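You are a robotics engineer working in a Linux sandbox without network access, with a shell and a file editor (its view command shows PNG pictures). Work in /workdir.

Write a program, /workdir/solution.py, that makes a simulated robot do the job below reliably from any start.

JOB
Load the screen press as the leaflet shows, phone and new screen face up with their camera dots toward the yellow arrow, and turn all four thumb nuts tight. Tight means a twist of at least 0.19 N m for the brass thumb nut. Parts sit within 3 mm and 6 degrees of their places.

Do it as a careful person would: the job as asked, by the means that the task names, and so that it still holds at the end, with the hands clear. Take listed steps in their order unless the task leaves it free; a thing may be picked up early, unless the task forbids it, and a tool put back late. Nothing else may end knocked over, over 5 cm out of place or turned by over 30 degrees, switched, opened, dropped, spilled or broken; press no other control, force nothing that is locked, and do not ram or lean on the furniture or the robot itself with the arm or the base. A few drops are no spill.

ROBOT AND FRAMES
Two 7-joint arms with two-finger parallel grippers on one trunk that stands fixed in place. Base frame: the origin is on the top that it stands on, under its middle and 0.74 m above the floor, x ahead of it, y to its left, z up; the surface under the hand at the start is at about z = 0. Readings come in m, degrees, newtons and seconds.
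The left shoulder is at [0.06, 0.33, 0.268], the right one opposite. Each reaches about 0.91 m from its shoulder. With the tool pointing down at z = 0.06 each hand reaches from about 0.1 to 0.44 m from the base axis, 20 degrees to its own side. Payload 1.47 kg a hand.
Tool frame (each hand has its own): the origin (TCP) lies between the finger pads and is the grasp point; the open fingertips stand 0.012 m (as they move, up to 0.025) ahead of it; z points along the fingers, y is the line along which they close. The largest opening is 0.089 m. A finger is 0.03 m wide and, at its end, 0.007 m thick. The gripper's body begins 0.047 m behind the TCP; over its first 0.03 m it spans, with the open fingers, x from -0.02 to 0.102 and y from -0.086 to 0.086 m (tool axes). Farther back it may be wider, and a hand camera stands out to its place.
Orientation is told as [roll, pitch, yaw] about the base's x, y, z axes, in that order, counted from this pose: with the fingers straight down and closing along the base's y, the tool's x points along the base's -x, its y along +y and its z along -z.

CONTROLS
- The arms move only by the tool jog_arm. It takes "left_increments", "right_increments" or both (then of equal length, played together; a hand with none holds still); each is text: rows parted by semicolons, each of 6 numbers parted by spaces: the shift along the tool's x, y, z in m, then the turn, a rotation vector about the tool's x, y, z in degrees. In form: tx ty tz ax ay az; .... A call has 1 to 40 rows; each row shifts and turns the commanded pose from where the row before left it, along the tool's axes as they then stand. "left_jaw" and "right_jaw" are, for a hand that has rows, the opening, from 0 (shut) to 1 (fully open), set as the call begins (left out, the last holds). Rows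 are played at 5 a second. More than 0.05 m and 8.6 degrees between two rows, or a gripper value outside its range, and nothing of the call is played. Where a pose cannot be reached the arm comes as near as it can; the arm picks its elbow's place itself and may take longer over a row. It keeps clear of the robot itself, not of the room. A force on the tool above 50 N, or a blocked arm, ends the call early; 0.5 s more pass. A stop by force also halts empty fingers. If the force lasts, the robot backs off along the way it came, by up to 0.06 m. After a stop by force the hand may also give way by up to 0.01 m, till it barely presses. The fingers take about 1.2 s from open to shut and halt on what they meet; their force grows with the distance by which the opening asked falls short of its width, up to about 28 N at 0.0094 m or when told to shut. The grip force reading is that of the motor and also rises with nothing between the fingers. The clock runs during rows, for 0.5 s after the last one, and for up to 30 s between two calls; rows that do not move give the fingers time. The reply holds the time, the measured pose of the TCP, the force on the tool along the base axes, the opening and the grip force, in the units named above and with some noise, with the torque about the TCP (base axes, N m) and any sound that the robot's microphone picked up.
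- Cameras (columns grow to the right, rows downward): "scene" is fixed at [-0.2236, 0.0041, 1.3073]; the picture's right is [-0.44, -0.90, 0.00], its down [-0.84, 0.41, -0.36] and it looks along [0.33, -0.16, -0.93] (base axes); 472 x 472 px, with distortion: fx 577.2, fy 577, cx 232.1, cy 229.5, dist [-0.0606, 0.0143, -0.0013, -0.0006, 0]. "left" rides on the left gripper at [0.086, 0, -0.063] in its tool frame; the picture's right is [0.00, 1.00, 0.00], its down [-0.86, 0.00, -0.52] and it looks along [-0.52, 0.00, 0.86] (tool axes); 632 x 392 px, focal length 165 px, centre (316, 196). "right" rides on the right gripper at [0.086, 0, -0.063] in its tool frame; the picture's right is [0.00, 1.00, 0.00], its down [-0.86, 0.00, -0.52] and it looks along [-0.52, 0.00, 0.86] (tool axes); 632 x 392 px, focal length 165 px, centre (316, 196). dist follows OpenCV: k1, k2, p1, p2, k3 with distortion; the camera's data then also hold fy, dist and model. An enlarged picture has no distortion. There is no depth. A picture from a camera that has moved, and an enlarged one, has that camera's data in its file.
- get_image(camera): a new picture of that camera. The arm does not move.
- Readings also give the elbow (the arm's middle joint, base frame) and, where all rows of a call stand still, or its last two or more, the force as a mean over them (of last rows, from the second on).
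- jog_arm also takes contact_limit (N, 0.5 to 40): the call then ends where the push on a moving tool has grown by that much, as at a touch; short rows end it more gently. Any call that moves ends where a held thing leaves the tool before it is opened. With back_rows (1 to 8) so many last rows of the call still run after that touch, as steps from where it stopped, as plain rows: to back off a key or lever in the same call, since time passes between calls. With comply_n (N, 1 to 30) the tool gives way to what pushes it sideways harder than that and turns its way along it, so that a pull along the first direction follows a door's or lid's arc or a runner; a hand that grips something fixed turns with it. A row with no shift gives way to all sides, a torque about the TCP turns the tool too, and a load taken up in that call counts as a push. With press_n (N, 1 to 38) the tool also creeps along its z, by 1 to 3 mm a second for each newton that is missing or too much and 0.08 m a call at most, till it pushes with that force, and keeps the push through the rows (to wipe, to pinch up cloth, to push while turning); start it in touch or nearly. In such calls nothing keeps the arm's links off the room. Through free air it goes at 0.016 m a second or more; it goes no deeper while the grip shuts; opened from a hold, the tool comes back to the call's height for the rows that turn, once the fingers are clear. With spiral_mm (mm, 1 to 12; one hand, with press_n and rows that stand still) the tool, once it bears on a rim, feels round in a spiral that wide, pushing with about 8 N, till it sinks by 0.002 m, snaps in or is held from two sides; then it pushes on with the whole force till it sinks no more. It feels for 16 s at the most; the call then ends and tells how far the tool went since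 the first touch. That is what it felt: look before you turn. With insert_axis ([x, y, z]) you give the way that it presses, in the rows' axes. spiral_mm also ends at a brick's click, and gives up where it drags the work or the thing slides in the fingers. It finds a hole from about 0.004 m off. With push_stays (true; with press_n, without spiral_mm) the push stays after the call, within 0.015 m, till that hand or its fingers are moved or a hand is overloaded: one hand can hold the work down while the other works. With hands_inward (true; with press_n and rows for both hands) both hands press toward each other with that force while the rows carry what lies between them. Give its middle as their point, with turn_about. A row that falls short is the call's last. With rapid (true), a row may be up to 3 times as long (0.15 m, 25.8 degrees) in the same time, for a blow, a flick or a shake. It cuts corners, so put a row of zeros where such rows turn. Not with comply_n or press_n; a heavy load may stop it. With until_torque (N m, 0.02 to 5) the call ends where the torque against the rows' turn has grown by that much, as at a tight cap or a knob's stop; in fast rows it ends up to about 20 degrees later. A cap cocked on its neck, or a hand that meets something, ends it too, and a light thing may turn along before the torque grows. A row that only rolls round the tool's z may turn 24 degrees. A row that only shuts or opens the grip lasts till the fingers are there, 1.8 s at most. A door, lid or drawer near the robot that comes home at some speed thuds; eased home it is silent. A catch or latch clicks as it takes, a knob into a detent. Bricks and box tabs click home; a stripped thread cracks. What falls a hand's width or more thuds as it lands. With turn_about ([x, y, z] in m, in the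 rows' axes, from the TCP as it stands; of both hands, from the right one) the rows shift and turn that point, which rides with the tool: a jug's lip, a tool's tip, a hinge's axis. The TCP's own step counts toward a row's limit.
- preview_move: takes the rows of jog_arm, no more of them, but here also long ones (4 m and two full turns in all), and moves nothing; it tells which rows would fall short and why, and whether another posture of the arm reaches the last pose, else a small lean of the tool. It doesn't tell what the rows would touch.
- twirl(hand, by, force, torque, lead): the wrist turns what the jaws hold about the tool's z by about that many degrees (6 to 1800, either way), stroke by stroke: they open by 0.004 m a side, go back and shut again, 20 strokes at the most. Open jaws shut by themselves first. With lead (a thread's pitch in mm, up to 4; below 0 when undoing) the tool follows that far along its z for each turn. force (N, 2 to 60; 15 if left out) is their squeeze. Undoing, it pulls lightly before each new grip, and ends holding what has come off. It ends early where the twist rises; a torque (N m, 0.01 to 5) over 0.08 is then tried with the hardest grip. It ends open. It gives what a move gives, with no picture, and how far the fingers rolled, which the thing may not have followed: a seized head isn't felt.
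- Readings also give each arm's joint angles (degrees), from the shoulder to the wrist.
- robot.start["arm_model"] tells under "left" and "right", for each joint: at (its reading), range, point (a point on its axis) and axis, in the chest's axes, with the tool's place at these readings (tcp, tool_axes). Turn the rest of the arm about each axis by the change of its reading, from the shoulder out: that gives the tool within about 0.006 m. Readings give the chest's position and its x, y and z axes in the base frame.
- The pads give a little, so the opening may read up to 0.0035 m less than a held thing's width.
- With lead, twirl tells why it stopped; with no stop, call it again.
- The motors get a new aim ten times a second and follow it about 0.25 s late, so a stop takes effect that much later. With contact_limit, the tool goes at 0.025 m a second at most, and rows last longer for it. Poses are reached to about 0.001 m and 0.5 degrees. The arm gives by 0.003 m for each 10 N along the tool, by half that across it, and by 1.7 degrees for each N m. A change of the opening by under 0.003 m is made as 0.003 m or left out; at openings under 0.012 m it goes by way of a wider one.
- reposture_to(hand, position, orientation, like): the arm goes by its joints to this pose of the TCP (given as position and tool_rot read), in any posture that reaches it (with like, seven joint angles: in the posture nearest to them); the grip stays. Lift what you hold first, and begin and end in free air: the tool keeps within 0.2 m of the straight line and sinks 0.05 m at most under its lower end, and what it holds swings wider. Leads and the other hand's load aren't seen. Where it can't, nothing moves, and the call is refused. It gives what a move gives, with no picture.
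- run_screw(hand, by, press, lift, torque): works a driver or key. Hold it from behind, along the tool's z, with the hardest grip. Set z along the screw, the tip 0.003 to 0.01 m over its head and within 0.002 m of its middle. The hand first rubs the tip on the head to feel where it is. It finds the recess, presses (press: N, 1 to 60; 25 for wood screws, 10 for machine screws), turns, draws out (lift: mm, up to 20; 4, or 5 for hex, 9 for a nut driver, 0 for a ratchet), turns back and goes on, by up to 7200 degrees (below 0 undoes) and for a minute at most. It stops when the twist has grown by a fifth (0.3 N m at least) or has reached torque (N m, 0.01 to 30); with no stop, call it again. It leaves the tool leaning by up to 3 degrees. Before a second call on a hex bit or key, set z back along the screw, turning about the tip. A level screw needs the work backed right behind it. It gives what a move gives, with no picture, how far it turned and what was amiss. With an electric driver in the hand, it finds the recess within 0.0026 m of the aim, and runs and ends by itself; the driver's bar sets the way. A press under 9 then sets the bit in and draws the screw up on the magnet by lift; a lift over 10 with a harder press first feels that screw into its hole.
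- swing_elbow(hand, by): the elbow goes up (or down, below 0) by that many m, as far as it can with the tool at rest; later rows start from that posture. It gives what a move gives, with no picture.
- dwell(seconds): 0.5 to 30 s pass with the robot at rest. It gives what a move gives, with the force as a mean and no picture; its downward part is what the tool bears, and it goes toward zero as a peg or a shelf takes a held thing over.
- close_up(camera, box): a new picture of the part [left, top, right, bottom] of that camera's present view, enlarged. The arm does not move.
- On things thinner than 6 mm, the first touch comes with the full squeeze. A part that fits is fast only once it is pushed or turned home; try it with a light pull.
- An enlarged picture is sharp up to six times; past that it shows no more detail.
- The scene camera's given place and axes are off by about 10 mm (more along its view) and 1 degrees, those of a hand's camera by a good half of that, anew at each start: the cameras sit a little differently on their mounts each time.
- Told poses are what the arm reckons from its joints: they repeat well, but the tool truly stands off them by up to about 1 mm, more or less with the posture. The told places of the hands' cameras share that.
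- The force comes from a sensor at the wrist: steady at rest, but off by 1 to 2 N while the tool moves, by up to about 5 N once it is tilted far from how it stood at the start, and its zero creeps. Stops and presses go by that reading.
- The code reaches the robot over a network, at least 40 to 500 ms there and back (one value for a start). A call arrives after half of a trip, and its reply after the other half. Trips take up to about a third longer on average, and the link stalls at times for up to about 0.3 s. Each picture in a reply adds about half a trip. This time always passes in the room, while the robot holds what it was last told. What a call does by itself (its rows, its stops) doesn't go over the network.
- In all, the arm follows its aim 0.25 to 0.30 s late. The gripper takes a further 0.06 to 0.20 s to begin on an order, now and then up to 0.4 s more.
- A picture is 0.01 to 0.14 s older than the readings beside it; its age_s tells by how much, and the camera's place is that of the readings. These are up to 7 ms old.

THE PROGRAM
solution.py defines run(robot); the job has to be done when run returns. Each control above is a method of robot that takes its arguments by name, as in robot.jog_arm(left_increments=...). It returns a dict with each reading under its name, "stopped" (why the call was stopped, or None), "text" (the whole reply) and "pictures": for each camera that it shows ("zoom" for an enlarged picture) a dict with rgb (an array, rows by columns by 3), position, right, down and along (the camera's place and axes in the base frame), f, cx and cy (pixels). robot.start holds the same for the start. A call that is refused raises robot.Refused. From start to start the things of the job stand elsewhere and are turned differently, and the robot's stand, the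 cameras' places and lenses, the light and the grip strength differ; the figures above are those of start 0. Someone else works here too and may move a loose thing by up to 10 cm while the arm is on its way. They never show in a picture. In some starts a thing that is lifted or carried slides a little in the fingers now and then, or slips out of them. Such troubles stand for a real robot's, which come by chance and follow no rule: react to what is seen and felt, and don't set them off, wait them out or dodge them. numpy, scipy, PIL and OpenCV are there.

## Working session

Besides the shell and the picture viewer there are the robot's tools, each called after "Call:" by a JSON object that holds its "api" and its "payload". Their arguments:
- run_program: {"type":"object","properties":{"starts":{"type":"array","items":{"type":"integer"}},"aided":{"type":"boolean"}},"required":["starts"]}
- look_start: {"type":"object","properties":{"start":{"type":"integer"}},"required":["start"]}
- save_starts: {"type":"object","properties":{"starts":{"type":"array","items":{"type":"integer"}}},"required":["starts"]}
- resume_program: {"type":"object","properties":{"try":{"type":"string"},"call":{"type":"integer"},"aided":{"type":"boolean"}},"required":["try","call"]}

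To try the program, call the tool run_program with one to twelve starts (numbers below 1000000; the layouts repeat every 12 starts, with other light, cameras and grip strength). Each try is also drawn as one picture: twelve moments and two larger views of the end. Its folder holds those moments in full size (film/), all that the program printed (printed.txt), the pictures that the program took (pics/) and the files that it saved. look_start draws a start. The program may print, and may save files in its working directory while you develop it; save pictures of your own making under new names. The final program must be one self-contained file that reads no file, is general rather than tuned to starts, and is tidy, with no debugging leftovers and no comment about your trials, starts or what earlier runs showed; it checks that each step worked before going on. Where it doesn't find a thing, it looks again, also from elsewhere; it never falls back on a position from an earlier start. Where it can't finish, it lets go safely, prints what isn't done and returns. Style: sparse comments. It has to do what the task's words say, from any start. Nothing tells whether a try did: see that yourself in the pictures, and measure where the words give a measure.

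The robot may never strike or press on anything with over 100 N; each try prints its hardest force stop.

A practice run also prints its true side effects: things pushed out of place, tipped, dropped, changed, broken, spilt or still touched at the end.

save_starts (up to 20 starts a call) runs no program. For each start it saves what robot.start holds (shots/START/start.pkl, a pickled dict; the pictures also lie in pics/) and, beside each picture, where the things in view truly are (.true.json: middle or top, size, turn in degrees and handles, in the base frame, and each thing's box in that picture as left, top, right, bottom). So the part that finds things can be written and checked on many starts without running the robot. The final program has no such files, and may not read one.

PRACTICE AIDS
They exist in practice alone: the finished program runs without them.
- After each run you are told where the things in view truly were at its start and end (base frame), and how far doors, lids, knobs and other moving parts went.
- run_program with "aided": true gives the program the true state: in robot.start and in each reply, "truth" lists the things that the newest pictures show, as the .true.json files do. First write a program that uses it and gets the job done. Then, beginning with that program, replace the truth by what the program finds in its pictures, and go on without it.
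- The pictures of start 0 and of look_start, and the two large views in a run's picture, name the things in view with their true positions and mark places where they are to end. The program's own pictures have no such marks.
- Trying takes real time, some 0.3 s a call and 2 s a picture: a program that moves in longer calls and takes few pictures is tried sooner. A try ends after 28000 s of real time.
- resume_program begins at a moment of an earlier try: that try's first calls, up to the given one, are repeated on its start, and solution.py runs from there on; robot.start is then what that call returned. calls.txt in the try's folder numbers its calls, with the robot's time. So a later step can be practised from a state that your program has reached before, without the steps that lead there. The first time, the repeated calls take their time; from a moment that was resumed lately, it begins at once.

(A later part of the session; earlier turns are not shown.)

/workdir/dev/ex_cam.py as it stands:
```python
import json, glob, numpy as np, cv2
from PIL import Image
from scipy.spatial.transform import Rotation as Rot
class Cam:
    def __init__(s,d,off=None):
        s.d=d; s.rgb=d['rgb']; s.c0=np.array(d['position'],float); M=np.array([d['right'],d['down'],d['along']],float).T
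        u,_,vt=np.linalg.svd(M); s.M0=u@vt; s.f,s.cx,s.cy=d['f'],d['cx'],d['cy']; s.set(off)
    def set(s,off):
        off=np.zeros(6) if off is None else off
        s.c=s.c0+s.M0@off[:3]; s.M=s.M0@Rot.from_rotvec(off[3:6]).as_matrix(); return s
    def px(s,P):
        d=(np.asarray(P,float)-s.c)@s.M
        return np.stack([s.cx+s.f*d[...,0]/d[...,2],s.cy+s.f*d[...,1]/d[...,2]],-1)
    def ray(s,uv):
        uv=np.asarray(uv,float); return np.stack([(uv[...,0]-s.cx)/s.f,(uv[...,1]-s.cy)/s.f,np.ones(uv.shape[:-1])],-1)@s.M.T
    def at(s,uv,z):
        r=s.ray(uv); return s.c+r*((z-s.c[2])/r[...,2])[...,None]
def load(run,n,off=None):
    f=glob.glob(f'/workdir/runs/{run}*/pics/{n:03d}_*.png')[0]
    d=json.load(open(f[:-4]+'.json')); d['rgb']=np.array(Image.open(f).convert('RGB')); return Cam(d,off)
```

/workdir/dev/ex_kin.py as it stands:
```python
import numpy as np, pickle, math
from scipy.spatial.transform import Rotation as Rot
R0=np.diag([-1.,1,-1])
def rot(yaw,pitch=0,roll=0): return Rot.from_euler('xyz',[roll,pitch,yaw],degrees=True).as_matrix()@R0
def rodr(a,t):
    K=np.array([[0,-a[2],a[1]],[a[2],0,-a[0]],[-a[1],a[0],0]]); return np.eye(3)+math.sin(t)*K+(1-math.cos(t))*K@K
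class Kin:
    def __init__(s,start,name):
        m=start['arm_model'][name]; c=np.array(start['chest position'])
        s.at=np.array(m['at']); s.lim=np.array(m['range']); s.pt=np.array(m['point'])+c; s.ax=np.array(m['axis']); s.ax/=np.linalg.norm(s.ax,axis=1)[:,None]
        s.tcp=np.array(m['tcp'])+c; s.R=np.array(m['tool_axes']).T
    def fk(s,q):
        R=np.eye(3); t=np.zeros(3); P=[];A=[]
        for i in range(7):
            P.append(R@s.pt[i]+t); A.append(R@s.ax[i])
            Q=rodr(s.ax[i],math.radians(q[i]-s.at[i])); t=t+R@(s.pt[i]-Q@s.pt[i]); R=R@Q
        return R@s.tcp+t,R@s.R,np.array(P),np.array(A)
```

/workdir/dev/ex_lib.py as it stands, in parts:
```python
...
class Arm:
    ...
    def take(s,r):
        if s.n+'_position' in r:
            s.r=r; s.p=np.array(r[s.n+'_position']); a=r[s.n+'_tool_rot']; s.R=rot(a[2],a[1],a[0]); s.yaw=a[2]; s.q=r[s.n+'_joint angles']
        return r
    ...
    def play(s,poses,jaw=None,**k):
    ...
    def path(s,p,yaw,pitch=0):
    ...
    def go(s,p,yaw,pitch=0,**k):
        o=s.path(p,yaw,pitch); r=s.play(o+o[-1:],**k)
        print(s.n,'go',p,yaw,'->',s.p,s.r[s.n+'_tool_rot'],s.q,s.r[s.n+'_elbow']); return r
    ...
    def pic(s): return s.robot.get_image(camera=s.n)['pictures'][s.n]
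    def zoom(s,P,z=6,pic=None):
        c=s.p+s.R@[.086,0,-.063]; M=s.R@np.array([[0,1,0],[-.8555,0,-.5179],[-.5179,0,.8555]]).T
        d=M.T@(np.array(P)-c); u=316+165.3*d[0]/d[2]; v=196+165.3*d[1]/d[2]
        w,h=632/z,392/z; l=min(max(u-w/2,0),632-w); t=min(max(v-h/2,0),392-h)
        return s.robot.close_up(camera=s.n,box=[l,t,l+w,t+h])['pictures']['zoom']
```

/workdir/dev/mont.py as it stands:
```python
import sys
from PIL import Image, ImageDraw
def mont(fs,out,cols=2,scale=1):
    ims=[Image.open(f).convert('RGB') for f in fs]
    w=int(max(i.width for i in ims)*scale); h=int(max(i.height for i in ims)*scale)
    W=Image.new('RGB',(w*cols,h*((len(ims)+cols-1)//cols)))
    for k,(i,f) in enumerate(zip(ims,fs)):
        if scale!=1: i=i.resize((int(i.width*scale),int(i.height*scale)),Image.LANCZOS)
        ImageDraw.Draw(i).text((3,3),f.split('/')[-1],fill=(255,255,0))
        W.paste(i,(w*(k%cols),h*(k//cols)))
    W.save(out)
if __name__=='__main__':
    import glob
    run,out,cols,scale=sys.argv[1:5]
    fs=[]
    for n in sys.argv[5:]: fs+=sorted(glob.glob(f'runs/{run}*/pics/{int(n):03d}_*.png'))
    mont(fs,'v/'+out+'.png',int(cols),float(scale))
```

```bash
cd /workdir; cat >> dev/ex_kin.py <<'E'
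def unit(v): return v/np.linalg.norm(v)
def wrap(a): return (a+180)%360-180
def ik(name,p,R,al,near=None):
    """al: where the wrist stands round the tool axis, 0 = toward the base"""
    S=np.array([.06,.33 if name=='left' else -.33,.268]); z=R[:,2]; sg=-1 if name=='left' else 1
    F=p-.2468*z; d=S-F; d[2]=0; e=unit(d-z*(d@z)); w=rodr(-z,math.radians(al))@e
    W=F+.076*w; a6=np.cross(z,w)
    D=np.linalg.norm(W-S); L1,L2=math.hypot(.293,.0525),math.hypot(.3425,.0775)
    if not abs(L1-L2)<D<L1+L2: return None
    n=(W-S)/D; g=math.acos((D*D+L2*L2-L1*L1)/(2*D*L2))+math.atan2(.0775,.3425)
    m=n-a6*(n@a6); c=math.cos(g)/np.linalg.norm(m)
    if abs(c)>1: return None
    m=unit(m); k=np.cross(a6,m); f=min((c*m+t*math.sqrt(1-c*c)*k for t in (1,-1)),key=lambda f:f[2])
    a4=unit(np.cross(n,f)); E=W-.3425*f+.0775*np.cross(a4,f)
    u=rodr(a4,-math.atan2(.0525,.293))@unit(E-S)
    ang=lambda a,b,ax: math.degrees(math.atan2(np.cross(a,b)@ax,a@b))
    out=[]
    for t in (1,-1):
        a2=t*unit(np.cross([0,0,1],u)); Z=np.array([0,0,1.])
        q=np.array([sg*ang(np.array([0,1.,0]),a2,Z),ang(Z,u,a2),sg*ang(a2,a4,u),ang(u,f,a4)%360,sg*ang(a4,-a6,f),ang(f,z,-a6),sg*ang(-a6,-R[:,1],z)])
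        out.append(q)
    if near is None: near=np.zeros(7)
    return min(out,key=lambda q:abs(q-near)[:3].sum())
E
cat > dev/t2.py <<'E'
import sys; sys.path.insert(0,'dev')
from ex_kin import *
np.set_printoptions(precision=4,suppress=True,linewidth=150)
st=pickle.load(open('shots/0/start.pkl','rb'))
for n in ('left','right'):
  K=Kin(st,n)
  for p in ([.3,-.1,.1],[.2,-.33,.02]):
    for al in (0,20,140,-140):
        q=ik(n,np.array(p),rot(170),al)
        if q is None: print(None); continue
        a,R,P,A=K.fk(q); print(n,al,q.round(1),a,Rot.from_matrix(R@R0).as_euler('xyz',degrees=True).round(1),P[3])
E
python3 dev/t2.py
```

```text
left 0 [  60.8   14.2    0.   121.8  180.   -44.  -129.2] [0.2259 0.0328 0.0999] [ -0.  -0. 170.] [0.1198 0.2228 0.5391]
left 20 [ 114.6   25.1  -57.   120.5 -151.8  -48.8 -149.2] [ 0.1849 -0.0005  0.0999] [ -0.  -0. 170.] [0.0375 0.1752 0.5212]
left 140 [ 24.3  62.9  72.1  84.4 -60.4  76.9  90.8] [ 0.2713 -0.2492  0.0998] [ -0.  -0. 170.] [0.2839 0.1741 0.3871]
left -140 [ 97.4  62.9 -72.1  84.4  60.4  76.9  10.8] [ 0.4419 -0.1539  0.0999] [  0.  -0. 170.] [0.0751 0.0577 0.3872]
left 0 [  78.    55.2   -0.    68.4 -180.   -56.4 -112. ] [ 0.1684 -0.1813  0.0198] [ -0.  -0. 170.] [0.1162 0.0652 0.3919]
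left 20 [ 103.8   65.3  -45.7   66.  -134.5  -65.9 -132. ] [ 0.1195 -0.201   0.0198] [ -0.  -0. 170.] [0.0293 0.0477 0.3572]
None
None
right 0 [  43.8  -13.8   -0.   154.9 -180.   -38.8 -126.2] [ 0.1902 -0.2053  0.1   ] [  0.   0. 170.] [ 0.0466 -0.3429  0.565 ]
right 20 [  95.5  -22.1  -54.   153.8  153.4  -42.8 -106.2] [ 0.2328 -0.2364  0.1   ] [ -0.   0. 170.] [ 0.1101 -0.4072  0.5511]
right 140 [102.5  30.2 -74.6 127.   38.5  51.2  13.8] [ 0.4517 -0.09    0.0999] [ -0.  -0. 170.] [ 0.0748 -0.1632  0.5141]
right -140 [-15.   30.2  74.6 127.  -38.5  51.2  93.8] [0.3164 0.051  0.0999] [  0.  -0. 170.] [ 0.2273 -0.3224  0.5141]
right 0 [   0.   -62.5    0.   196.7  180.   -45.8 -170. ] [ 0.0478 -0.33    0.02  ] [  0.   0. 170.] [-0.1758 -0.33    0.4497]
right 20 [   6.8  -62.2  -49.3  194.   123.7  -53.7 -150. ] [ 0.057 -0.382  0.02 ] [  0.   0. 170.] [-0.1769 -0.3986  0.4347]
right 140 [-69.9 -11.8  56.7 167.4  27.9  21.4 -30. ] [ 0.3164 -0.4277  0.02  ] [ -0.  -0. 170.] [ 0.0904 -0.2853  0.5607]
right -140 [ 69.9 -11.8 -56.7 167.4 -27.9  21.4  50. ] [ 0.3164 -0.2323  0.02  ] [ -0.  -0. 170.] [ 0.0904 -0.3747  0.5607]
```

```bash
cd /workdir; sed -i 's/-a6,/a6,/g; s/,-a6)/,a6)/g' dev/ex_kin.py; grep -n "q=np.array" dev/ex_kin.py; python3 dev/t2.py
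cat dev/ex_lib.py dev/ex_kin.py > solution.py; cat >> solution.py <<'E'
def rp(A,p,yaw,al):
    q=ik(A.n,np.array(p,float),rot(yaw),al,np.array(A.q))
    t0=A.r['t']
    try: r=A.take(A.robot.reposture_to(hand=A.n,position=list(map(float,p)),orientation=[0,0,float(yaw)],like=q.tolist()))
    except A.robot.Refused as e: print('refused',p,yaw,al,q.round(0),e); return
    A.cp,A.cR=np.array(p,float),rot(yaw)
    print('rp',q.round(0),'->',A.q,A.p,r[A.n+'_tool_rot'],'dt',round(r['t']-t0,1),r['stopped'],r['text'].split('chest axes')[-1][55:])
def still(A,n=3):
    A.play([(A.cp,A.cR)]*n); print('  still',A.p,A.r[A.n+'_tool_rot'],A.q)
def run(robot):
    L,R=Arm(robot,'left'),Arm(robot,'right')
    rp(L,[.3,.2,.2],150,0); still(L)
    rp(R,[.33,-.4,.25],-160,0)
    rp(R,[.30,-.4,.2],180,140); still(R); still(R,10)
    for p in ([.204,-.288,.12],[.204,-.288,.05],[.204,-.288,.12],[.19,-.39,.12],[.19,-.39,.05],[.19,-.39,.12],[.23,-.175,.12],[.3,-.4,.12]):
        R.go(p,180); still(R)
    rp(R,[.30,-.4,.2],180,-140); still(R)
    for p in ([.204,-.288,.12],[.204,-.288,.05],[.204,-.288,.12],[.23,-.175,.12]):
        R.go(p,180); still(R)
    for y in (-150,-90,-30): R.go([.23,-.175,.12],y)
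    rp(R,[.068,-.218,.12],-90,-130); still(R)
E
```

```text
37:        q=np.array([sg*ang(np.array([0,1.,0]),a2,Z),ang(Z,u,a2),sg*ang(a2,a4,u),ang(u,f,a4)%360,sg*ang(a4,a6,f),ang(f,z,a6),sg*ang(a6,-R[:,1],z)])
left 0 [ 60.8  14.2   0.  121.8  -0.   44.   50.8] [ 0.2999 -0.0998  0.0998] [ -0.  -0. 170.] [0.1198 0.2228 0.5391]
left 20 [114.6  25.1 -57.  120.5  28.2  48.8  30.8] [ 0.2998 -0.0998  0.0999] [ -0.  -0. 170.] [0.0375 0.1752 0.5212]
left 140 [ 24.3  62.9  72.1  84.4 119.6 -76.9 -89.2] [ 0.2999 -0.1     0.0998] [ -0.  -0. 170.] [0.2839 0.1741 0.3871]
left -140 [  97.4   62.9  -72.1   84.4 -119.6  -76.9 -169.2] [ 0.3    -0.0999  0.0999] [ -0.  -0. 170.] [0.0751 0.0577 0.3872]
left 0 [78.  55.2 -0.  68.4  0.  56.4 68. ] [ 0.1999 -0.3298  0.0198] [ -0.  -0. 170.] [0.1162 0.0652 0.3919]
left 20 [103.8  65.3 -45.7  66.   45.5  65.9  48. ] [ 0.1999 -0.3298  0.0198] [ -0.  -0. 170.] [0.0293 0.0477 0.3572]
None
None
right 0 [ 43.8 -13.8  -0.  154.9   0.   38.8  53.8] [ 0.3 -0.1  0.1] [  0.  -0. 170.] [ 0.0466 -0.3429  0.565 ]
right 20 [ 95.5 -22.1 -54.  153.8 -26.6  42.8  73.8] [ 0.3 -0.1  0.1] [  0.  -0. 170.] [ 0.1101 -0.4072  0.5511]
right 140 [ 102.5   30.2  -74.6  127.  -141.5  -51.2 -166.2] [ 0.2999 -0.1     0.0999] [  0.   0. 170.] [ 0.0748 -0.1632  0.5141]
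right -140 [-15.   30.2  74.6 127.  141.5 -51.2 -86.2] [ 0.2999 -0.1001  0.0999] [  0.   0. 170.] [ 0.2273 -0.3224  0.5141]
right 0 [  0.  -62.5   0.  196.7   0.   45.8  10. ] [ 0.1999 -0.33    0.02  ] [ -0.  -0. 170.] [-0.1758 -0.33    0.4497]
right 20 [  6.8 -62.2 -49.3 194.  -56.3  53.7  30. ] [ 0.2  -0.33  0.02] [ -0.  -0. 170.] [-0.1769 -0.3986  0.4347]
right 140 [ -69.9  -11.8   56.7  167.4 -152.1  -21.4  150. ] [ 0.1999 -0.3299  0.02  ] [  0.  -0. 170.] [ 0.0904 -0.2853  0.5607]
right -140 [  69.9  -11.8  -56.7  167.4  152.1  -21.4 -130. ] [ 0.1999 -0.33    0.02  ] [  0.   0. 170.] [ 0.0904 -0.3747  0.5607]
```

Call:
{"api": "run_program", "payload": {"starts": [0]}}

```text
start 0: the program ran to its end; ended at 70 s after 37 calls; force stops 0; side effects: none; picture: runs/006_start0/film.png
truly, at the start (base frame, m): blue bed mat middle [0.158, -0.048, 0.015], turned -97.0 degrees; purple phone body middle [0.169, 0.041, 0.017], turned -97.0 degrees; new glass screen middle [0.204, -0.288, 0.014], turned -88.0 degrees; yellow cushion pad middle [0.207, -0.378, 0.015], turned -88.0 degrees; silver pressure plate middle [0.209, -0.468, 0.017], turned -88.0 degrees; red stop peg middle [0.144, 0.192, 0.016], turned 143.0 degrees; white spacer sleeve middle [0.41, 0.131, 0.012], turned -44.0 degrees; red stop peg middle [0.35, 0.111, 0.016], turned 143.0 degrees; white spacer sleeve middle [0.367, -0.12, 0.012], turned -63.0 degrees; red stop peg middle [0.41, 0.028, 0.016], turned -141.0 degrees; white spacer sleeve middle [0.397, -0.194, 0.012], turned 171.0 degrees; white spacer sleeve middle [0.284, 0.131, 0.012], turned 174.0 degrees; green cross bar middle [0.311, -0.332, 0.017], turned -90.0 degrees; green cross bar middle [0.353,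 -0.332, 0.017], turned -90.0 degrees; orange job token middle [0.187, 0.144, 0.016], turned -82.0 degrees; brass thumb nut middle [0.484, -0.336, 0.007], turned 79.0 degrees
truly, at the end (base frame, m): blue bed mat middle [0.158, -0.048, 0.015], turned -97.0 degrees; purple phone body middle [0.169, 0.041, 0.017], turned -97.0 degrees; new glass screen middle [0.204, -0.288, 0.014], turned -88.0 degrees; yellow cushion pad middle [0.207, -0.378, 0.015], turned -88.0 degrees; silver pressure plate middle [0.209, -0.468, 0.017], turned -88.0 degrees; red stop peg middle [0.144, 0.192, 0.016], turned 143.0 degrees; white spacer sleeve middle [0.41, 0.131, 0.012], turned -44.0 degrees; red stop peg middle [0.35, 0.111, 0.016], turned 143.0 degrees; white spacer sleeve middle [0.367, -0.12, 0.012], turned -63.0 degrees; red stop peg middle [0.41, 0.028, 0.016], turned -141.0 degrees; white spacer sleeve middle [0.397, -0.194, 0.012], turned 171.0 degrees; red stop peg middle [0.068, -0.218, 0.016], turned -106.0 degrees; white spacer sleeve middle [0.284, 0.131, 0.012], turned 174.0 degrees; green cross bar middle [0.311, -0.332, 0.017], turned -90.0 degrees; green cross bar middle [0.353, -0.332, 0.017], turned -90.0 degrees; orange job token middle [0.187, 0.144, 0.016], turned -82.0 degrees
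o [0.23, -0.175, 0.12] 180 -> [ 0.23   -0.1742  0.1202] [0.2, 0.0, 180.0] [-51.5, -46.0, 68.9, 150.2, -130.6, -61.6, 160.4] [-0.025, -0.1451, 0.4852]
  still [ 0.2301 -0.1745  0.1203] [0.1, 0.0, 179.9] [-51.5, -45.9, 68.8, 150.3, -130.6, -61.6, 160.4]
right go [0.3, -0.4, 0.12] 180 -> [ 0.3002 -0.4001  0.1197] [-0.1, 0.1, 180.0] [-101.7, -19.8, 73.0, 142.0, -153.6, -47.1, 131.6] [0.126, -0.2569, 0.549]
  still [ 0.3001 -0.3997  0.1196] [0.0, 0.0, -180.0] [-101.6, -19.9, 73.0, 142.1, -153.6, -47.1, 131.7]
rp [-115.   32.  121.  136.  150.  -65. -156.] -> [-110.6, 37.3, 119.7, 137.0, 145.4, -67.9, -150.3] [ 0.2996 -0.4     0.1999] [0.0, 0.0, 179.9] dt 8.4 None 
  still [ 0.2996 -0.4     0.2   ] [0.0, 0.0, 179.9] [-110.6, 37.3, 119.7, 137.0, 145.4, -67.9, -150.2]
right go [0.204, -0.288, 0.12] 180 -> [ 0.2035 -0.2882  0.1195] [0.1, 0.0, 179.9] [-112.6, 32.2, 145.2, 161.2, 156.1, -48.8, -126.6] [0.0418, -0.4518, 0.5389]
  still [ 0.2038 -0.2882  0.1196] [0.0, 0.0, 179.9] [-112.6, 32.2, 145.1, 161.1, 156.1, -48.8, -126.7]
right go [0.204, -0.288, 0.05] 180 -> [ 0.2036 -0.2878  0.0498] [0.0, -0.1, 179.9] [-108.7, 16.1, 136.2, 164.4, 157.0, -29.4, -130.9] [0.0802, -0.384, 0.56]
  still [ 0.2036 -0.2877  0.0498] [0.0, 0.0, 179.9] [-108.8, 16.2, 136.3, 164.4, 157.0, -29.4, -130.9]
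right go [0.204, -0.288, 0.12] 180 -> [ 0.2038 -0.2885  0.1202] [0.0, 0.0, 179.9] [-112.3, 32.5, 144.9, 161.1, 155.8, -49.0, -126.4] [0.042, -0.4529, 0.5381]
  still [ 0.2039 -0.2885  0.1202] [0.0, 0.0, 179.9] [-112.2, 32.4, 144.9, 161.1, 155.9, -49.0, -126.4]
right go [0.23, -0.175, 0.12] 180 -> [ 0.2298 -0.1745  0.1198] [0.1, 0.0, 179.9] [-75.8, 13.2, 126.0, 144.8, 164.5, -44.2, -117.7] [0.1101, -0.355, 0.56]
  still [ 0.2297 -0.1748  0.1198] [0.0, 0.0, 179.9] [-75.9, 13.3, 126.0, 144.8, 164.4, -44.2, -117.7]
right go [0.23, -0.175, 0.12] -150 -> [ 0.2298 -0.175   0.1199] [-0.1, -0.1, -149.8] [-59.5, 22.6, 115.7, 146.2, 152.1, -47.6, -132.5] [0.147, -0.385, 0.5471]
right go [0.23, -0.175, 0.12] -90 -> [ 0.23   -0.1749  0.1201] [0.1, -0.1, -89.9] [-41.5, 50.3, 111.1, 151.1, 127.5, -64.9, -161.5] [0.252, -0.4349, 0.47]
right go [0.23, -0.175, 0.12] -30 -> [ 0.2289 -0.1748  0.12  ] [0.0, 0.2, -55.5] [-28.2, 85.8, 111.8, 155.6, 111.6, -94.8, -175.4] [0.339, -0.425, 0.309]
refused [0.068, -0.218, 0.12] -90 -130 [ -37.   45.  148.  169.  153.  -55. -134.] it found no way there; nothing moved
  still [ 0.2289 -0.1748  0.12  ] [0.0, 0.0, -55.6] [-28.1, 85.6, 111.7, 155.6, 111.6, -94.7, -175.2]
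```

```bash
cd /workdir; head -22 runs/006_start0/printed.txt
```

```text
rp [ 28. -39.  -0. 155.  -0.  64.  -2.] -> [27.7, -39.6, 0.5, 155.7, 0.6, 63.6, -2.2] [0.2997 0.2003 0.1998] [0.2, 0.3, 150.0] dt 3.4 None 
  still [0.2998 0.2002 0.1999] [0.2, 0.2, 149.9] [27.7, -39.5, 0.5, 155.6, 0.6, 63.7, -2.3]
rp [-15. -40.   0. 147.  -0.  72. -35.] -> [-14.3, -40.0, -0.2, 147.6, 0.0, 72.2, -34.5] [ 0.3296 -0.3996  0.25  ] [0.0, 0.2, -160.0] dt 9.0 None 
rp [ -97.  -32.   59.  136. -150.  -65.  124.] -> [-97.9, -32.9, 59.4, 136.2, -149.2, -65.6, 123.1] [ 0.2997 -0.4003  0.2002] [0.0, -0.1, 180.0] dt 4.1 None 
  still [ 0.2999 -0.4003  0.2003] [0.1, -0.1, -180.0] [-97.9, -32.9, 59.4, 136.2, -149.2, -65.5, 123.1]
  still [ 0.2999 -0.4003  0.2003] [0.1, -0.1, -180.0] [-97.9, -32.9, 59.4, 136.2, -149.2, -65.6, 123.1]
right go [0.204, -0.288, 0.12] 180 -> [ 0.2038 -0.288   0.1199] [0.2, 0.1, -180.0] [-30.8, -30.8, 32.6, 160.7, -158.4, -47.9, 163.1] [-0.022, -0.2479, 0.542]
  still [ 0.204  -0.2881  0.1201] [0.1, 0.0, -180.0] [-30.9, -30.7, 32.6, 160.7, -158.4, -47.9, 163.1]
right go [0.204, -0.288, 0.05] 180 -> [ 0.2035 -0.288   0.05  ] [0.1, 0.0, -179.9] [-41.3, -17.3, 45.6, 164.8, -155.0, -29.9, 161.0] [0.0459, -0.2678, 0.5591]
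  still [ 0.2037 -0.288   0.0501] [0.1, 0.0, -180.0] [-41.2, -17.3, 45.5, 164.8, -155.0, -29.9, 160.9]
right go [0.204, -0.288, 0.12] 180 -> [ 0.2038 -0.2881  0.1198] [0.1, 0.1, 180.0] [-31.1, -30.9, 32.7, 160.8, -158.2, -48.0, 162.8] [-0.022, -0.2479, 0.542]
  still [ 0.2037 -0.2881  0.1198] [0.1, 0.0, -180.0] [-31.1, -30.8, 32.7, 160.8, -158.2, -48.0, 162.8]
right go [0.19, -0.39, 0.12] 180 -> [ 0.1898 -0.3898  0.12  ] [-0.1, 0.1, 180.0] [-51.5, -27.3, 18.3, 160.9, -168.2, -45.8, 136.6] [0.0169, -0.2491, 0.5509]
  still [ 0.1899 -0.3897  0.12  ] [0.0, 0.0, -180.0] [-51.5, -27.4, 18.5, 160.9, -168.3, -45.8, 136.8]
right go [0.19, -0.39, 0.05] 180 -> [ 0.1897 -0.3898  0.0503] [0.0, 0.0, -180.0] [-54.4, -13.1, 23.7, 164.6, -168.6, -27.9, 138.7] [0.0659, -0.3018, 0.5638]
  still [ 0.1898 -0.3899  0.0504] [0.0, 0.1, -180.0] [-54.4, -13.2, 23.7, 164.7, -168.6, -27.9, 138.6]
right go [0.19, -0.39, 0.12] 180 -> [ 0.1898 -0.3897  0.1201] [0.0, 0.1, -180.0] [-53.4, -27.8, 19.7, 161.0, -167.4, -45.9, 135.3] [0.0192, -0.2449, 0.5502]
  still [ 0.1898 -0.3897  0.1201] [0.0, 0.0, -180.0] [-53.4, -27.7, 19.7, 161.0, -167.4, -46.0, 135.3]
right go [0.23, -0.175, 0.12] 180 -> [ 0.23   -0.1742  0.1202] [0.2, 0.0, 180.0] [-51.5, -46.0, 68.9, 150.2, -130.6, -61.6, 160.4] [-0.025, -0.1451, 0.4852]
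  still [ 0.2301 -0.1745  0.1203] [0.1, 0.0, 179.9] [-51.5, -45.9, 68.8, 150.3, -130.6, -61.6, 160.4]
right go [0.3, -0.4, 0.12] 180 -> [ 0.3002 -0.4001  0.1197] [-0.1, 0.1, 180.0] [-101.7, -19.8, 73.0, 142.0, -153.6, -47.1, 131.6] [0.126, -0.2569, 0.549]
  still [ 0.3001 -0.3997  0.1196] [0.0, 0.0, -180.0] [-101.6, -19.9, 73.0, 142.1, -153.6, -47.1, 131.7]
```

View /workdir/runs/006_start0/film.png

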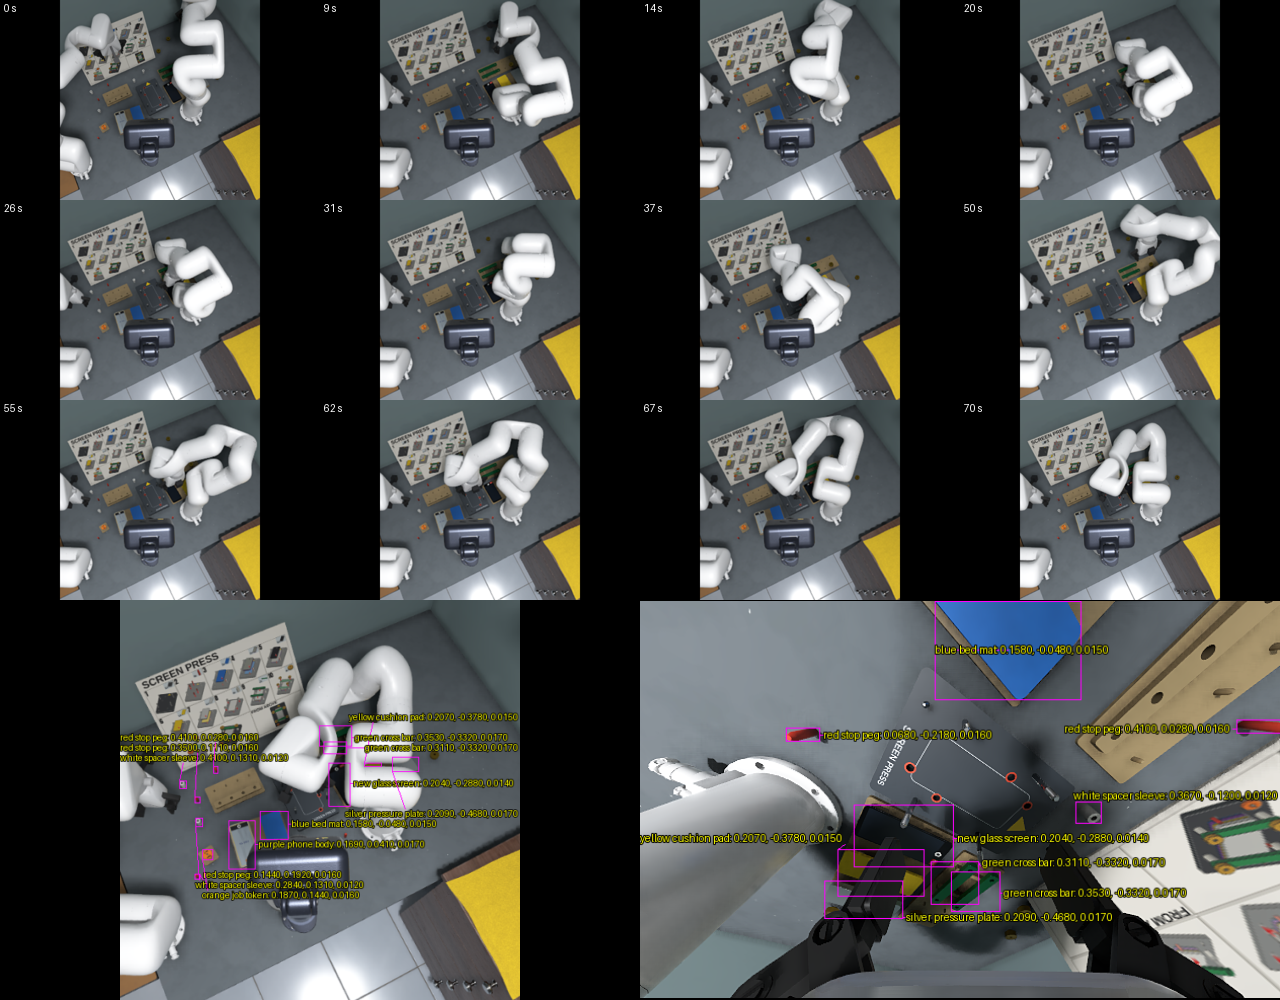

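```bash
cd /workdir; cat > dev/t3.py <<'E'
import sys; sys.path.insert(0,'dev')
from ex_cam import *
import pickle
from PIL import ImageDraw
W=Image.new('RGB',(520*3,340*4))
xs=np.linspace(.8,-.05,340); ys=np.linspace(.4,-.9,520); G=np.stack(list(np.meshgrid(xs,ys,indexing='ij'))+[np.zeros((340,520))],-1)
for i in range(12):
    s=pickle.load(open(f'shots/{i}/start.pkl','rb')); out=np.zeros((340,520,3),np.uint8)
    for n,sl in (('left',slice(0,270)),('right',slice(270,520))):
        c=Cam(s['pictures'][n]); uv=c.px(G).astype(np.float32); out[:,sl]=cv2.remap(c.rgb,uv[...,0],uv[...,1],cv2.INTER_LINEAR)[:,sl]
    im=Image.fromarray((255*(out/255.)**.6).astype(np.uint8)); d=ImageDraw.Draw(im)
    for x in (.4,.5,.6,.7): d.line([0,(.8-x)*400,520,(.8-x)*400],fill=(255,255,0)); d.text((0,(.8-x)*400),str(x))
    for y in (.2,0,-.3,-.7,-.8): d.line([(.4-y)*400,0,(.4-y)*400,340],fill=(255,255,0)); d.text(((.4-y)*400,0),str(y))
    W.paste(im,(520*(i%3),340*(i//3)))
W.save('v/a.png')
E
python3 dev/t3.py
```

```text
(no output)
```

View /workdir/v/a.png

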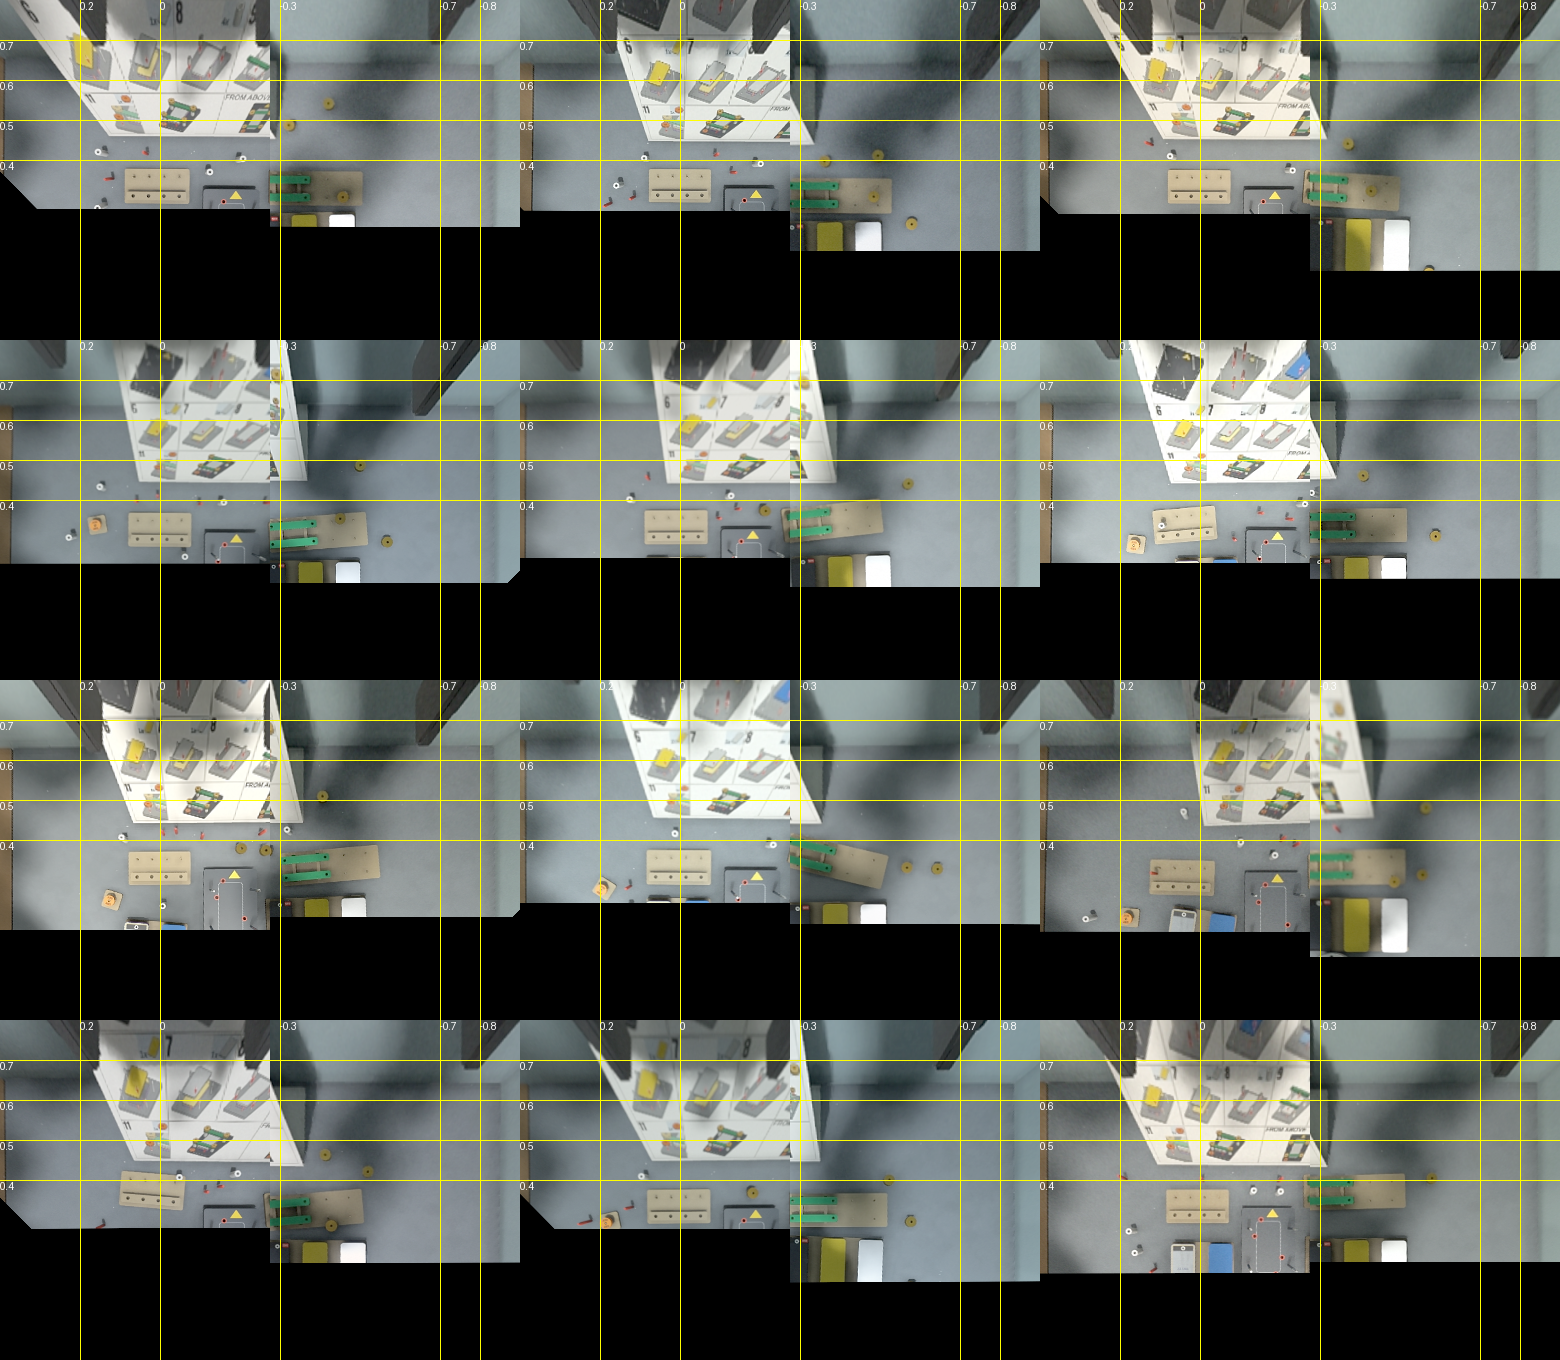

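```bash
cd /workdir; cat >> dev/ex_kin.py <<'E'
def rp(A,p,yaw,al,pitch=0,roll=0):
    q=ik(A.n,np.array(p,float),rot(yaw,pitch,roll),al,np.array(A.q))
    t0=A.r['t']
    try: r=A.take(A.robot.reposture_to(hand=A.n,position=list(map(float,p)),orientation=[roll,pitch,float(yaw)],like=q.tolist()))
    except A.robot.Refused as e: print('refused',p,yaw,al,q.round(0),e); return
    A.cp,A.cR=np.array(p,float),rot(yaw,pitch,roll)
    print('rp',q.round(0),'->',A.q,A.p,r[A.n+'_tool_rot'],'dt',round(r['t']-t0,1),r['stopped'],r['text'].split('chest axes')[-1][55:])
def still(A,n=3,**k):
    A.play([(A.cp,A.cR)]*n,**k)
E
cat dev/ex_lib.py dev/ex_kin.py > solution.py; cat >> solution.py <<'E'
def run(robot):
    L,R=Arm(robot,'left'),Arm(robot,'right')
    C=np.array([.233,-.174,.014])
    rp(R,[.33,-.45,.25],-160,0)
    rp(L,[.3,-.1,.2],150,0)
    for p,y in (([.233,-.174,.11],30),([.233,-.174,.11],110),([.233,-.174,.11],180),([.233,-.174,.11],250),([.19,-.174,.11],180),([.28,-.174,.11],180),([.233,-.12,.11],180),([.233,-.23,.11],180),([.233,-.174,.16],180)):
        rp(L,p,y,0); still(L,2); L.zoom(C,1.8)
    rp(L,[.32,0,.12],180,0); still(L,2); L.pic(); L.zoom([0,0,.08],3)
    rp(L,[.28,.12,.12],90,0); still(L,2); L.pic()
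    rp(L,[.15,.1,.14],250,0); still(L,2); L.pic();
    rp(L,[.3,.0,.16],0,0); still(L,2); L.pic()
    rp(L,[.33,-.0,.2],90,0,0,0)
    rp(R,[.33,-.40,.2],-90,0)
    rp(R,[.33,-.25,.2],-90,0,0,0)
    rp(L,[.33,.1,.25],90,0,0,0); L.pic(); L.zoom(R.p+[0,0,.03],3)
    rp(R,[.33,-.25,.2],-180,0,0,0); L.zoom(R.p+[0,0,.03],3)
    still(R,8,jaw=.2); L.zoom(R.p+[0,0,.03],3)
    rp(R,[.33,-.25,.2],-90,0,0,0);L.zoom(R.p+[0,0,.03],3)
    still(R,8,jaw=1)
    rp(L,[.3,.2,.2],150,0)
    rp(R,[.30,-.4,.2],180,-150)
    for p,y in (([.233,-.174,.11],180),([.233,-.174,.11],110),([.233,-.174,.11],40),([.233,-.174,.11],-30),([.233,-.174,.11],40),([.19,-.174,.11],160),([.28,-.174,.11],160),([.233,-.12,.11],160),([.233,-.23,.11],160),([.233,-.174,.16],160)):
        rp(R,p,y,-150); still(R,2); R.zoom(C,1.8)
E
```

```text
(no output)
```

Call:
{"api": "run_program", "payload": {"starts": [0]}}

```text
start 0: the program ran to its end; ended at 114 s after 87 calls; force stops 0; side effects: none; picture: runs/007_start0/film.png
truly, at the start (base frame, m): blue bed mat middle [0.158, -0.048, 0.015], turned -97.0 degrees; purple phone body middle [0.169, 0.041, 0.017], turned -97.0 degrees; new glass screen middle [0.204, -0.288, 0.014], turned -88.0 degrees; yellow cushion pad middle [0.207, -0.378, 0.015], turned -88.0 degrees; silver pressure plate middle [0.209, -0.468, 0.017], turned -88.0 degrees; red stop peg middle [0.144, 0.192, 0.016], turned 143.0 degrees; white spacer sleeve middle [0.41, 0.131, 0.012], turned -44.0 degrees; red stop peg middle [0.35, 0.111, 0.016], turned 143.0 degrees; white spacer sleeve middle [0.367, -0.12, 0.012], turned -63.0 degrees; red stop peg middle [0.41, 0.028, 0.016], turned -141.0 degrees; white spacer sleeve middle [0.397, -0.194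, 0.012], turned 171.0 degrees; white spacer sleeve middle [0.284, 0.131, 0.012], turned 174.0 degrees; green cross bar middle [0.311, -0.332, 0.017], turned -90.0 degrees; green cross bar middle [0.353, -0.332, 0.017], turned -90.0 degrees; orange job token middle [0.187, 0.144, 0.016], turned -82.0 degrees; brass thumb nut middle [0.484, -0.336, 0.007], turned 79.0 degrees
truly, at the end (base frame, m): blue bed mat middle [0.158, -0.048, 0.015], turned -97.0 degrees; purple phone body middle [0.169, 0.041, 0.017], turned -97.0 degrees; new glass screen middle [0.204, -0.288, 0.014], turned -88.0 degrees; yellow cushion pad middle [0.207, -0.378, 0.015], turned -88.0 degrees; silver pressure plate middle [0.209, -0.468, 0.017], turned -88.0 degrees; red stop peg middle [0.144, 0.192, 0.016], turned 143.0 degrees; white spacer sleeve middle [0.41, 0.131, 0.012], turned -44.0 degrees; red stop peg middle [0.35, 0.111, 0.016], turned 143.0 degrees; white spacer sleeve middle [0.367, -0.12, 0.012], turned -63.0 degrees; red stop peg middle [0.41, 0.028, 0.016], turned -141.0 degrees; white spacer sleeve middle [0.397, -0.194, 0.012], turned 171.0 degrees; red stop peg middle [0.068, -0.218, 0.016], turned -106.0 degrees; white spacer sleeve middle [0.284, 0.131, 0.012], turned 174.0 degrees; green cross bar middle [0.311, -0.332, 0.017], turned -90.0 degrees; green cross bar middle [0.353, -0.332, 0.017], turned -90.0 degrees; orange job token middle [0.187, 0.144, 0.016], turned -82.0 degrees
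1, 154.5, -0.8, 63.3, -103.7] [ 0.3296 -0.3998  0.1999] [-0.1, 0.0, -90.1] dt 56.5 None 
rp [ 17. -37.  -0. 154.  -0.  63. -73.] -> [16.9, -37.0, -0.1, 154.0, -0.3, 63.0, -73.0] [ 0.3299 -0.2493  0.2001] [0.0, -0.2, -90.0] dt 1.4 None 
rp [ 40. -23.   0. 136.  -0.  67. -50.] -> [40.4, -23.4, 0.0, 136.2, 0.0, 67.0, -49.5] [0.3298 0.1004 0.2498] [-0.1, 0.1, 90.1] dt 4.7 None 1.0]]
rp [ 17. -37.  -0. 154.  -0.  63.  17.] -> [14.8, -37.1, 1.6, 154.2, 1.1, 62.8, 15.6] [ 0.33   -0.2497  0.1996] [-0.1, 0.0, 180.0] dt 4.2 None 
rp [ 17. -37.  -0. 154.  -0.  63. -73.] -> [17.1, -37.1, -0.5, 154.1, -0.4, 63.0, -73.2] [ 0.3299 -0.2496  0.2002] [0.0, 0.0, -89.9] dt 2.7 None 
rp [ 28. -39.  -0. 155.  -0.  64.  -2.] -> [27.9, -39.5, 0.4, 155.7, 0.5, 63.6, -2.2] [0.2999 0.2003 0.1995] [0.2, 0.3, 149.8] dt 14.3 None 1.0]]
rp [  55.  -25.  -55.  135.  157.  -62. -166.] -> [57.6, -26.0, -56.5, 135.1, 155.5, -62.3, -163.9] [ 0.3006 -0.4001  0.1997] [0.1, -0.1, 179.8] dt 6.1 None 
rp [ 120.  -18.  -67.  146.  156.  -44. -108.] -> [121.3, -18.6, -67.4, 145.8, 155.0, -44.6, -106.8] [ 0.2327 -0.1735  0.1103] [0.2, 0.0, -179.7] dt 2.1 None 
rp [120. -18. -67. 146. 156. -44. -38.] -> [120.0, -17.9, -66.8, 145.7, 156.0, -44.2, -38.1] [ 0.2329 -0.1742  0.1097] [0.0, 0.1, 110.0] dt 2.3 None 
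rp [120. -18. -67. 146. 156. -44.  32.] -> [117.9, -16.3, -65.6, 145.5, 158.0, -43.6, 29.6] [ 0.2329 -0.1745  0.1095] [-0.2, 0.0, 39.9] dt 2.3 None 
rp [120. -18. -67. 146. 156. -44. 102.] -> [118.2, -16.4, -65.7, 145.5, 157.9, -43.8, 99.8] [ 0.2328 -0.1742  0.11  ] [-0.1, -0.2, -30.0] dt 2.3 None 
rp [120. -18. -67. 146. 156. -44.  32.] -> [118.7, -17.0, -66.1, 145.6, 157.4, -43.8, 30.0] [ 0.2326 -0.1741  0.1097] [0.0, 0.0, 40.3] dt 2.3 None 
rp [113. -20. -51. 151. 157. -44. -80.] -> [112.8, -19.9, -51.2, 151.3, 157.5, -43.7, -80.0] [ 0.1904 -0.1738  0.11  ] [0.0, 0.0, 159.9] dt 3.1 None 
rp [134. -18. -87. 138. 154. -45. -95.] -> [134.4, -21.6, -86.2, 138.7, 150.2, -46.9, -90.2] [ 0.2804 -0.174   0.1098] [0.0, -0.3, 160.1] dt 1.7 None 
rp [150. -18. -89. 138. 154. -46. -79.] -> [150.4, -19.6, -87.8, 138.1, 152.4, -46.2, -77.4] [ 0.2328 -0.1199  0.11  ] [0.0, -0.1, 160.0] dt 1.3 None 
rp [  91.  -20.  -49.  152.  158.  -44. -100.] -> [91.4, -20.7, -49.8, 152.1, 157.3, -43.8, -100.0] [ 0.233  -0.2298  0.1101] [-0.2, -0.1, 160.2] dt 2.1 None 1.0]]
rp [110. -23. -54. 142. 157. -54. -88.] -> [109.4, -22.8, -53.7, 142.1, 157.4, -53.9, -88.5] [ 0.2326 -0.1736  0.16  ] [-0.1, 0.0, 160.2] dt 1.4 None
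```

```bash
cd /workdir; cut -c1-150 runs/007_start0/printed.txt | head -17; ls runs/007_start0/pics | grep png | tr '\n' ' '
```

```text
rp [-24. -36.  -0. 145.  -0.  71. -44.] -> [-23.2, -36.1, -0.5, 145.2, -0.5, 70.8, -43.5] [ 0.3298 -0.4497  0.2504] [0.2, 0.0, -160.0] dt 4.5 None 
rp [ 61.   6.   0. 115.  -0.  59.  31.] -> [54.0, 5.8, 7.0, 114.7, -0.8, 59.4, 31.3] [ 0.3001 -0.1002  0.2005] [0.1, 0.0, 149.9] dt 8.5 None 
rp [ 71.  20.   0. 112.   0.  49. -79.] -> [68.1, 19.9, 3.0, 111.7, -1.1, 48.3, -78.4] [ 0.2331 -0.174   0.1098] [0.0, 0.3, 29.9] dt 2.9 None 
rp [ 71.  20.   0. 112.   0.  49.   1.] -> [72.1, 19.9, -1.2, 111.5, 0.8, 48.7, 0.7] [ 0.2325 -0.1743  0.11  ] [0.2, -0.1, 110.2] dt 2.5 None 
rp [ 71.  20.   0. 112.   0.  49.  71.] -> [70.2, 19.8, 0.8, 111.8, -0.2, 48.2, 71.4] [ 0.233  -0.1739  0.1099] [0.2, -0.1, -179.7] dt 2.4 None 
rp [ 71.  20.   0. 112.   0.  49. 141.] -> [70.3, 19.8, 0.9, 111.9, -0.4, 48.1, 141.7] [ 0.2326 -0.1744  0.1102] [0.2, -0.2, -109.7] dt 2.3 None 
rp [ 76.  18.  -0. 115.   0.  48.  76.] -> [73.6, 17.9, 2.0, 114.7, -0.6, 47.5, 75.9] [ 0.1899 -0.1741  0.1094] [0.1, -0.2, -180.0] dt 2.2 None 
rp [ 66.  23.  -0. 107.   0.  50.  66.] -> [66.4, 22.9, 0.0, 107.1, 0.4, 50.0, 66.2] [ 0.2799 -0.1744  0.1098] [0.1, -0.3, -179.9] dt 1.1 None 
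rp [ 69.  11.   0. 124.  -0.  45.  69.] -> [68.0, 11.4, 1.0, 123.9, -0.1, 44.6, 69.2] [ 0.2323 -0.1198  0.1096] [0.2, -0.1, -179.9] dt 1.3 None 
rp [73. 29. -0. 97. -0. 54. 73.] -> [70.6, 29.4, 2.6, 97.0, -1.4, 53.8, 73.8] [ 0.233  -0.2304  0.1099] [-0.1, -0.2, -179.9] dt 1.5 None 
rp [ 71.  16.  -0. 108.   0.  56.  71.] -> [68.5, 15.7, 2.7, 108.6, -0.6, 55.5, 71.6] [ 0.2328 -0.174   0.1607] [0.3, -0.1, -179.9] dt 1.2 None 
rp [ 52.  -0.  -0. 137.  -0.  44.  52.] -> [55.6, 0.1, -3.8, 136.2, 0.2, 43.8, 51.7] [ 0.3203 -0.0012  0.1203] [0.0, -0.2, -179.9] dt 2.3 None 
rp [ 44. -23.  -0. 159.  -0.  44. -46.] -> [43.5, -23.3, 0.1, 159.1, 0.1, 44.1, -46.4] [0.2796 0.1206 0.12  ] [-0.1, 0.2, 90.1] dt 3.0 None 
rp [ 69. -41.  -0. 167.   0.  54. 139.] -> [68.8, -41.1, 0.1, 166.7, -0.2, 54.3, 138.9] [0.1496 0.1001 0.1401] [0.2, 0.1, -110.1] dt 4.5 None 
rp [  54.   -7.   -0.  136.   -0.   50. -126.] -> [57.7, -6.6, -3.6, 136.2, -0.6, 50.5, -125.4] [2.997e-01 1.000e-04 1.599e-01] [0.1, 0.0, 0.1] dt 6.1
rp [ 51.  -6.  -0. 129.  -0.  58. -39.] -> [49.7, -6.5, 1.0, 128.9, 0.1, 57.5, -39.2] [3.297e-01 1.000e-04 2.002e-01] [-0.1, 0.1, 90.2] dt 2.7 None 
rp [ -15.  -38.   -0.  154.   -0.   63. -105.] -> [-13.3, -37.7, -1.1, 154.5, -0.8, 63.3, -103.7] [ 0.3296 -0.3998  0.1999] [-0.1, 0.0, -90.1] dt 56.5
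000_left.png 000_right.png 000_scene.png 006_zoom.png 010_zoom.png 013_zoom.png 017_zoom.png 020_zoom.png 024_zoom.png 027_zoom.png 031_zoom.png 034_zoom.png 038_left.png 039_zoom.png 042_left.png 046_left.png 050_left.png 056_left.png 057_zoom.png 060_zoom.png 062_zoom.png 065_zoom.png 073_zoom.png 076_zoom.png 080_zoom.png 083_zoom.png 087_zoom.png 091_zoom.png 094_zoom.png 097_zoom.png 101_zoom.png 104_zoom.png 
```

```bash
cd /workdir; python3 dev/mont.py 007 a 2 1 39 42 46 50 57 60 62 65
```

```text
(no output)
```

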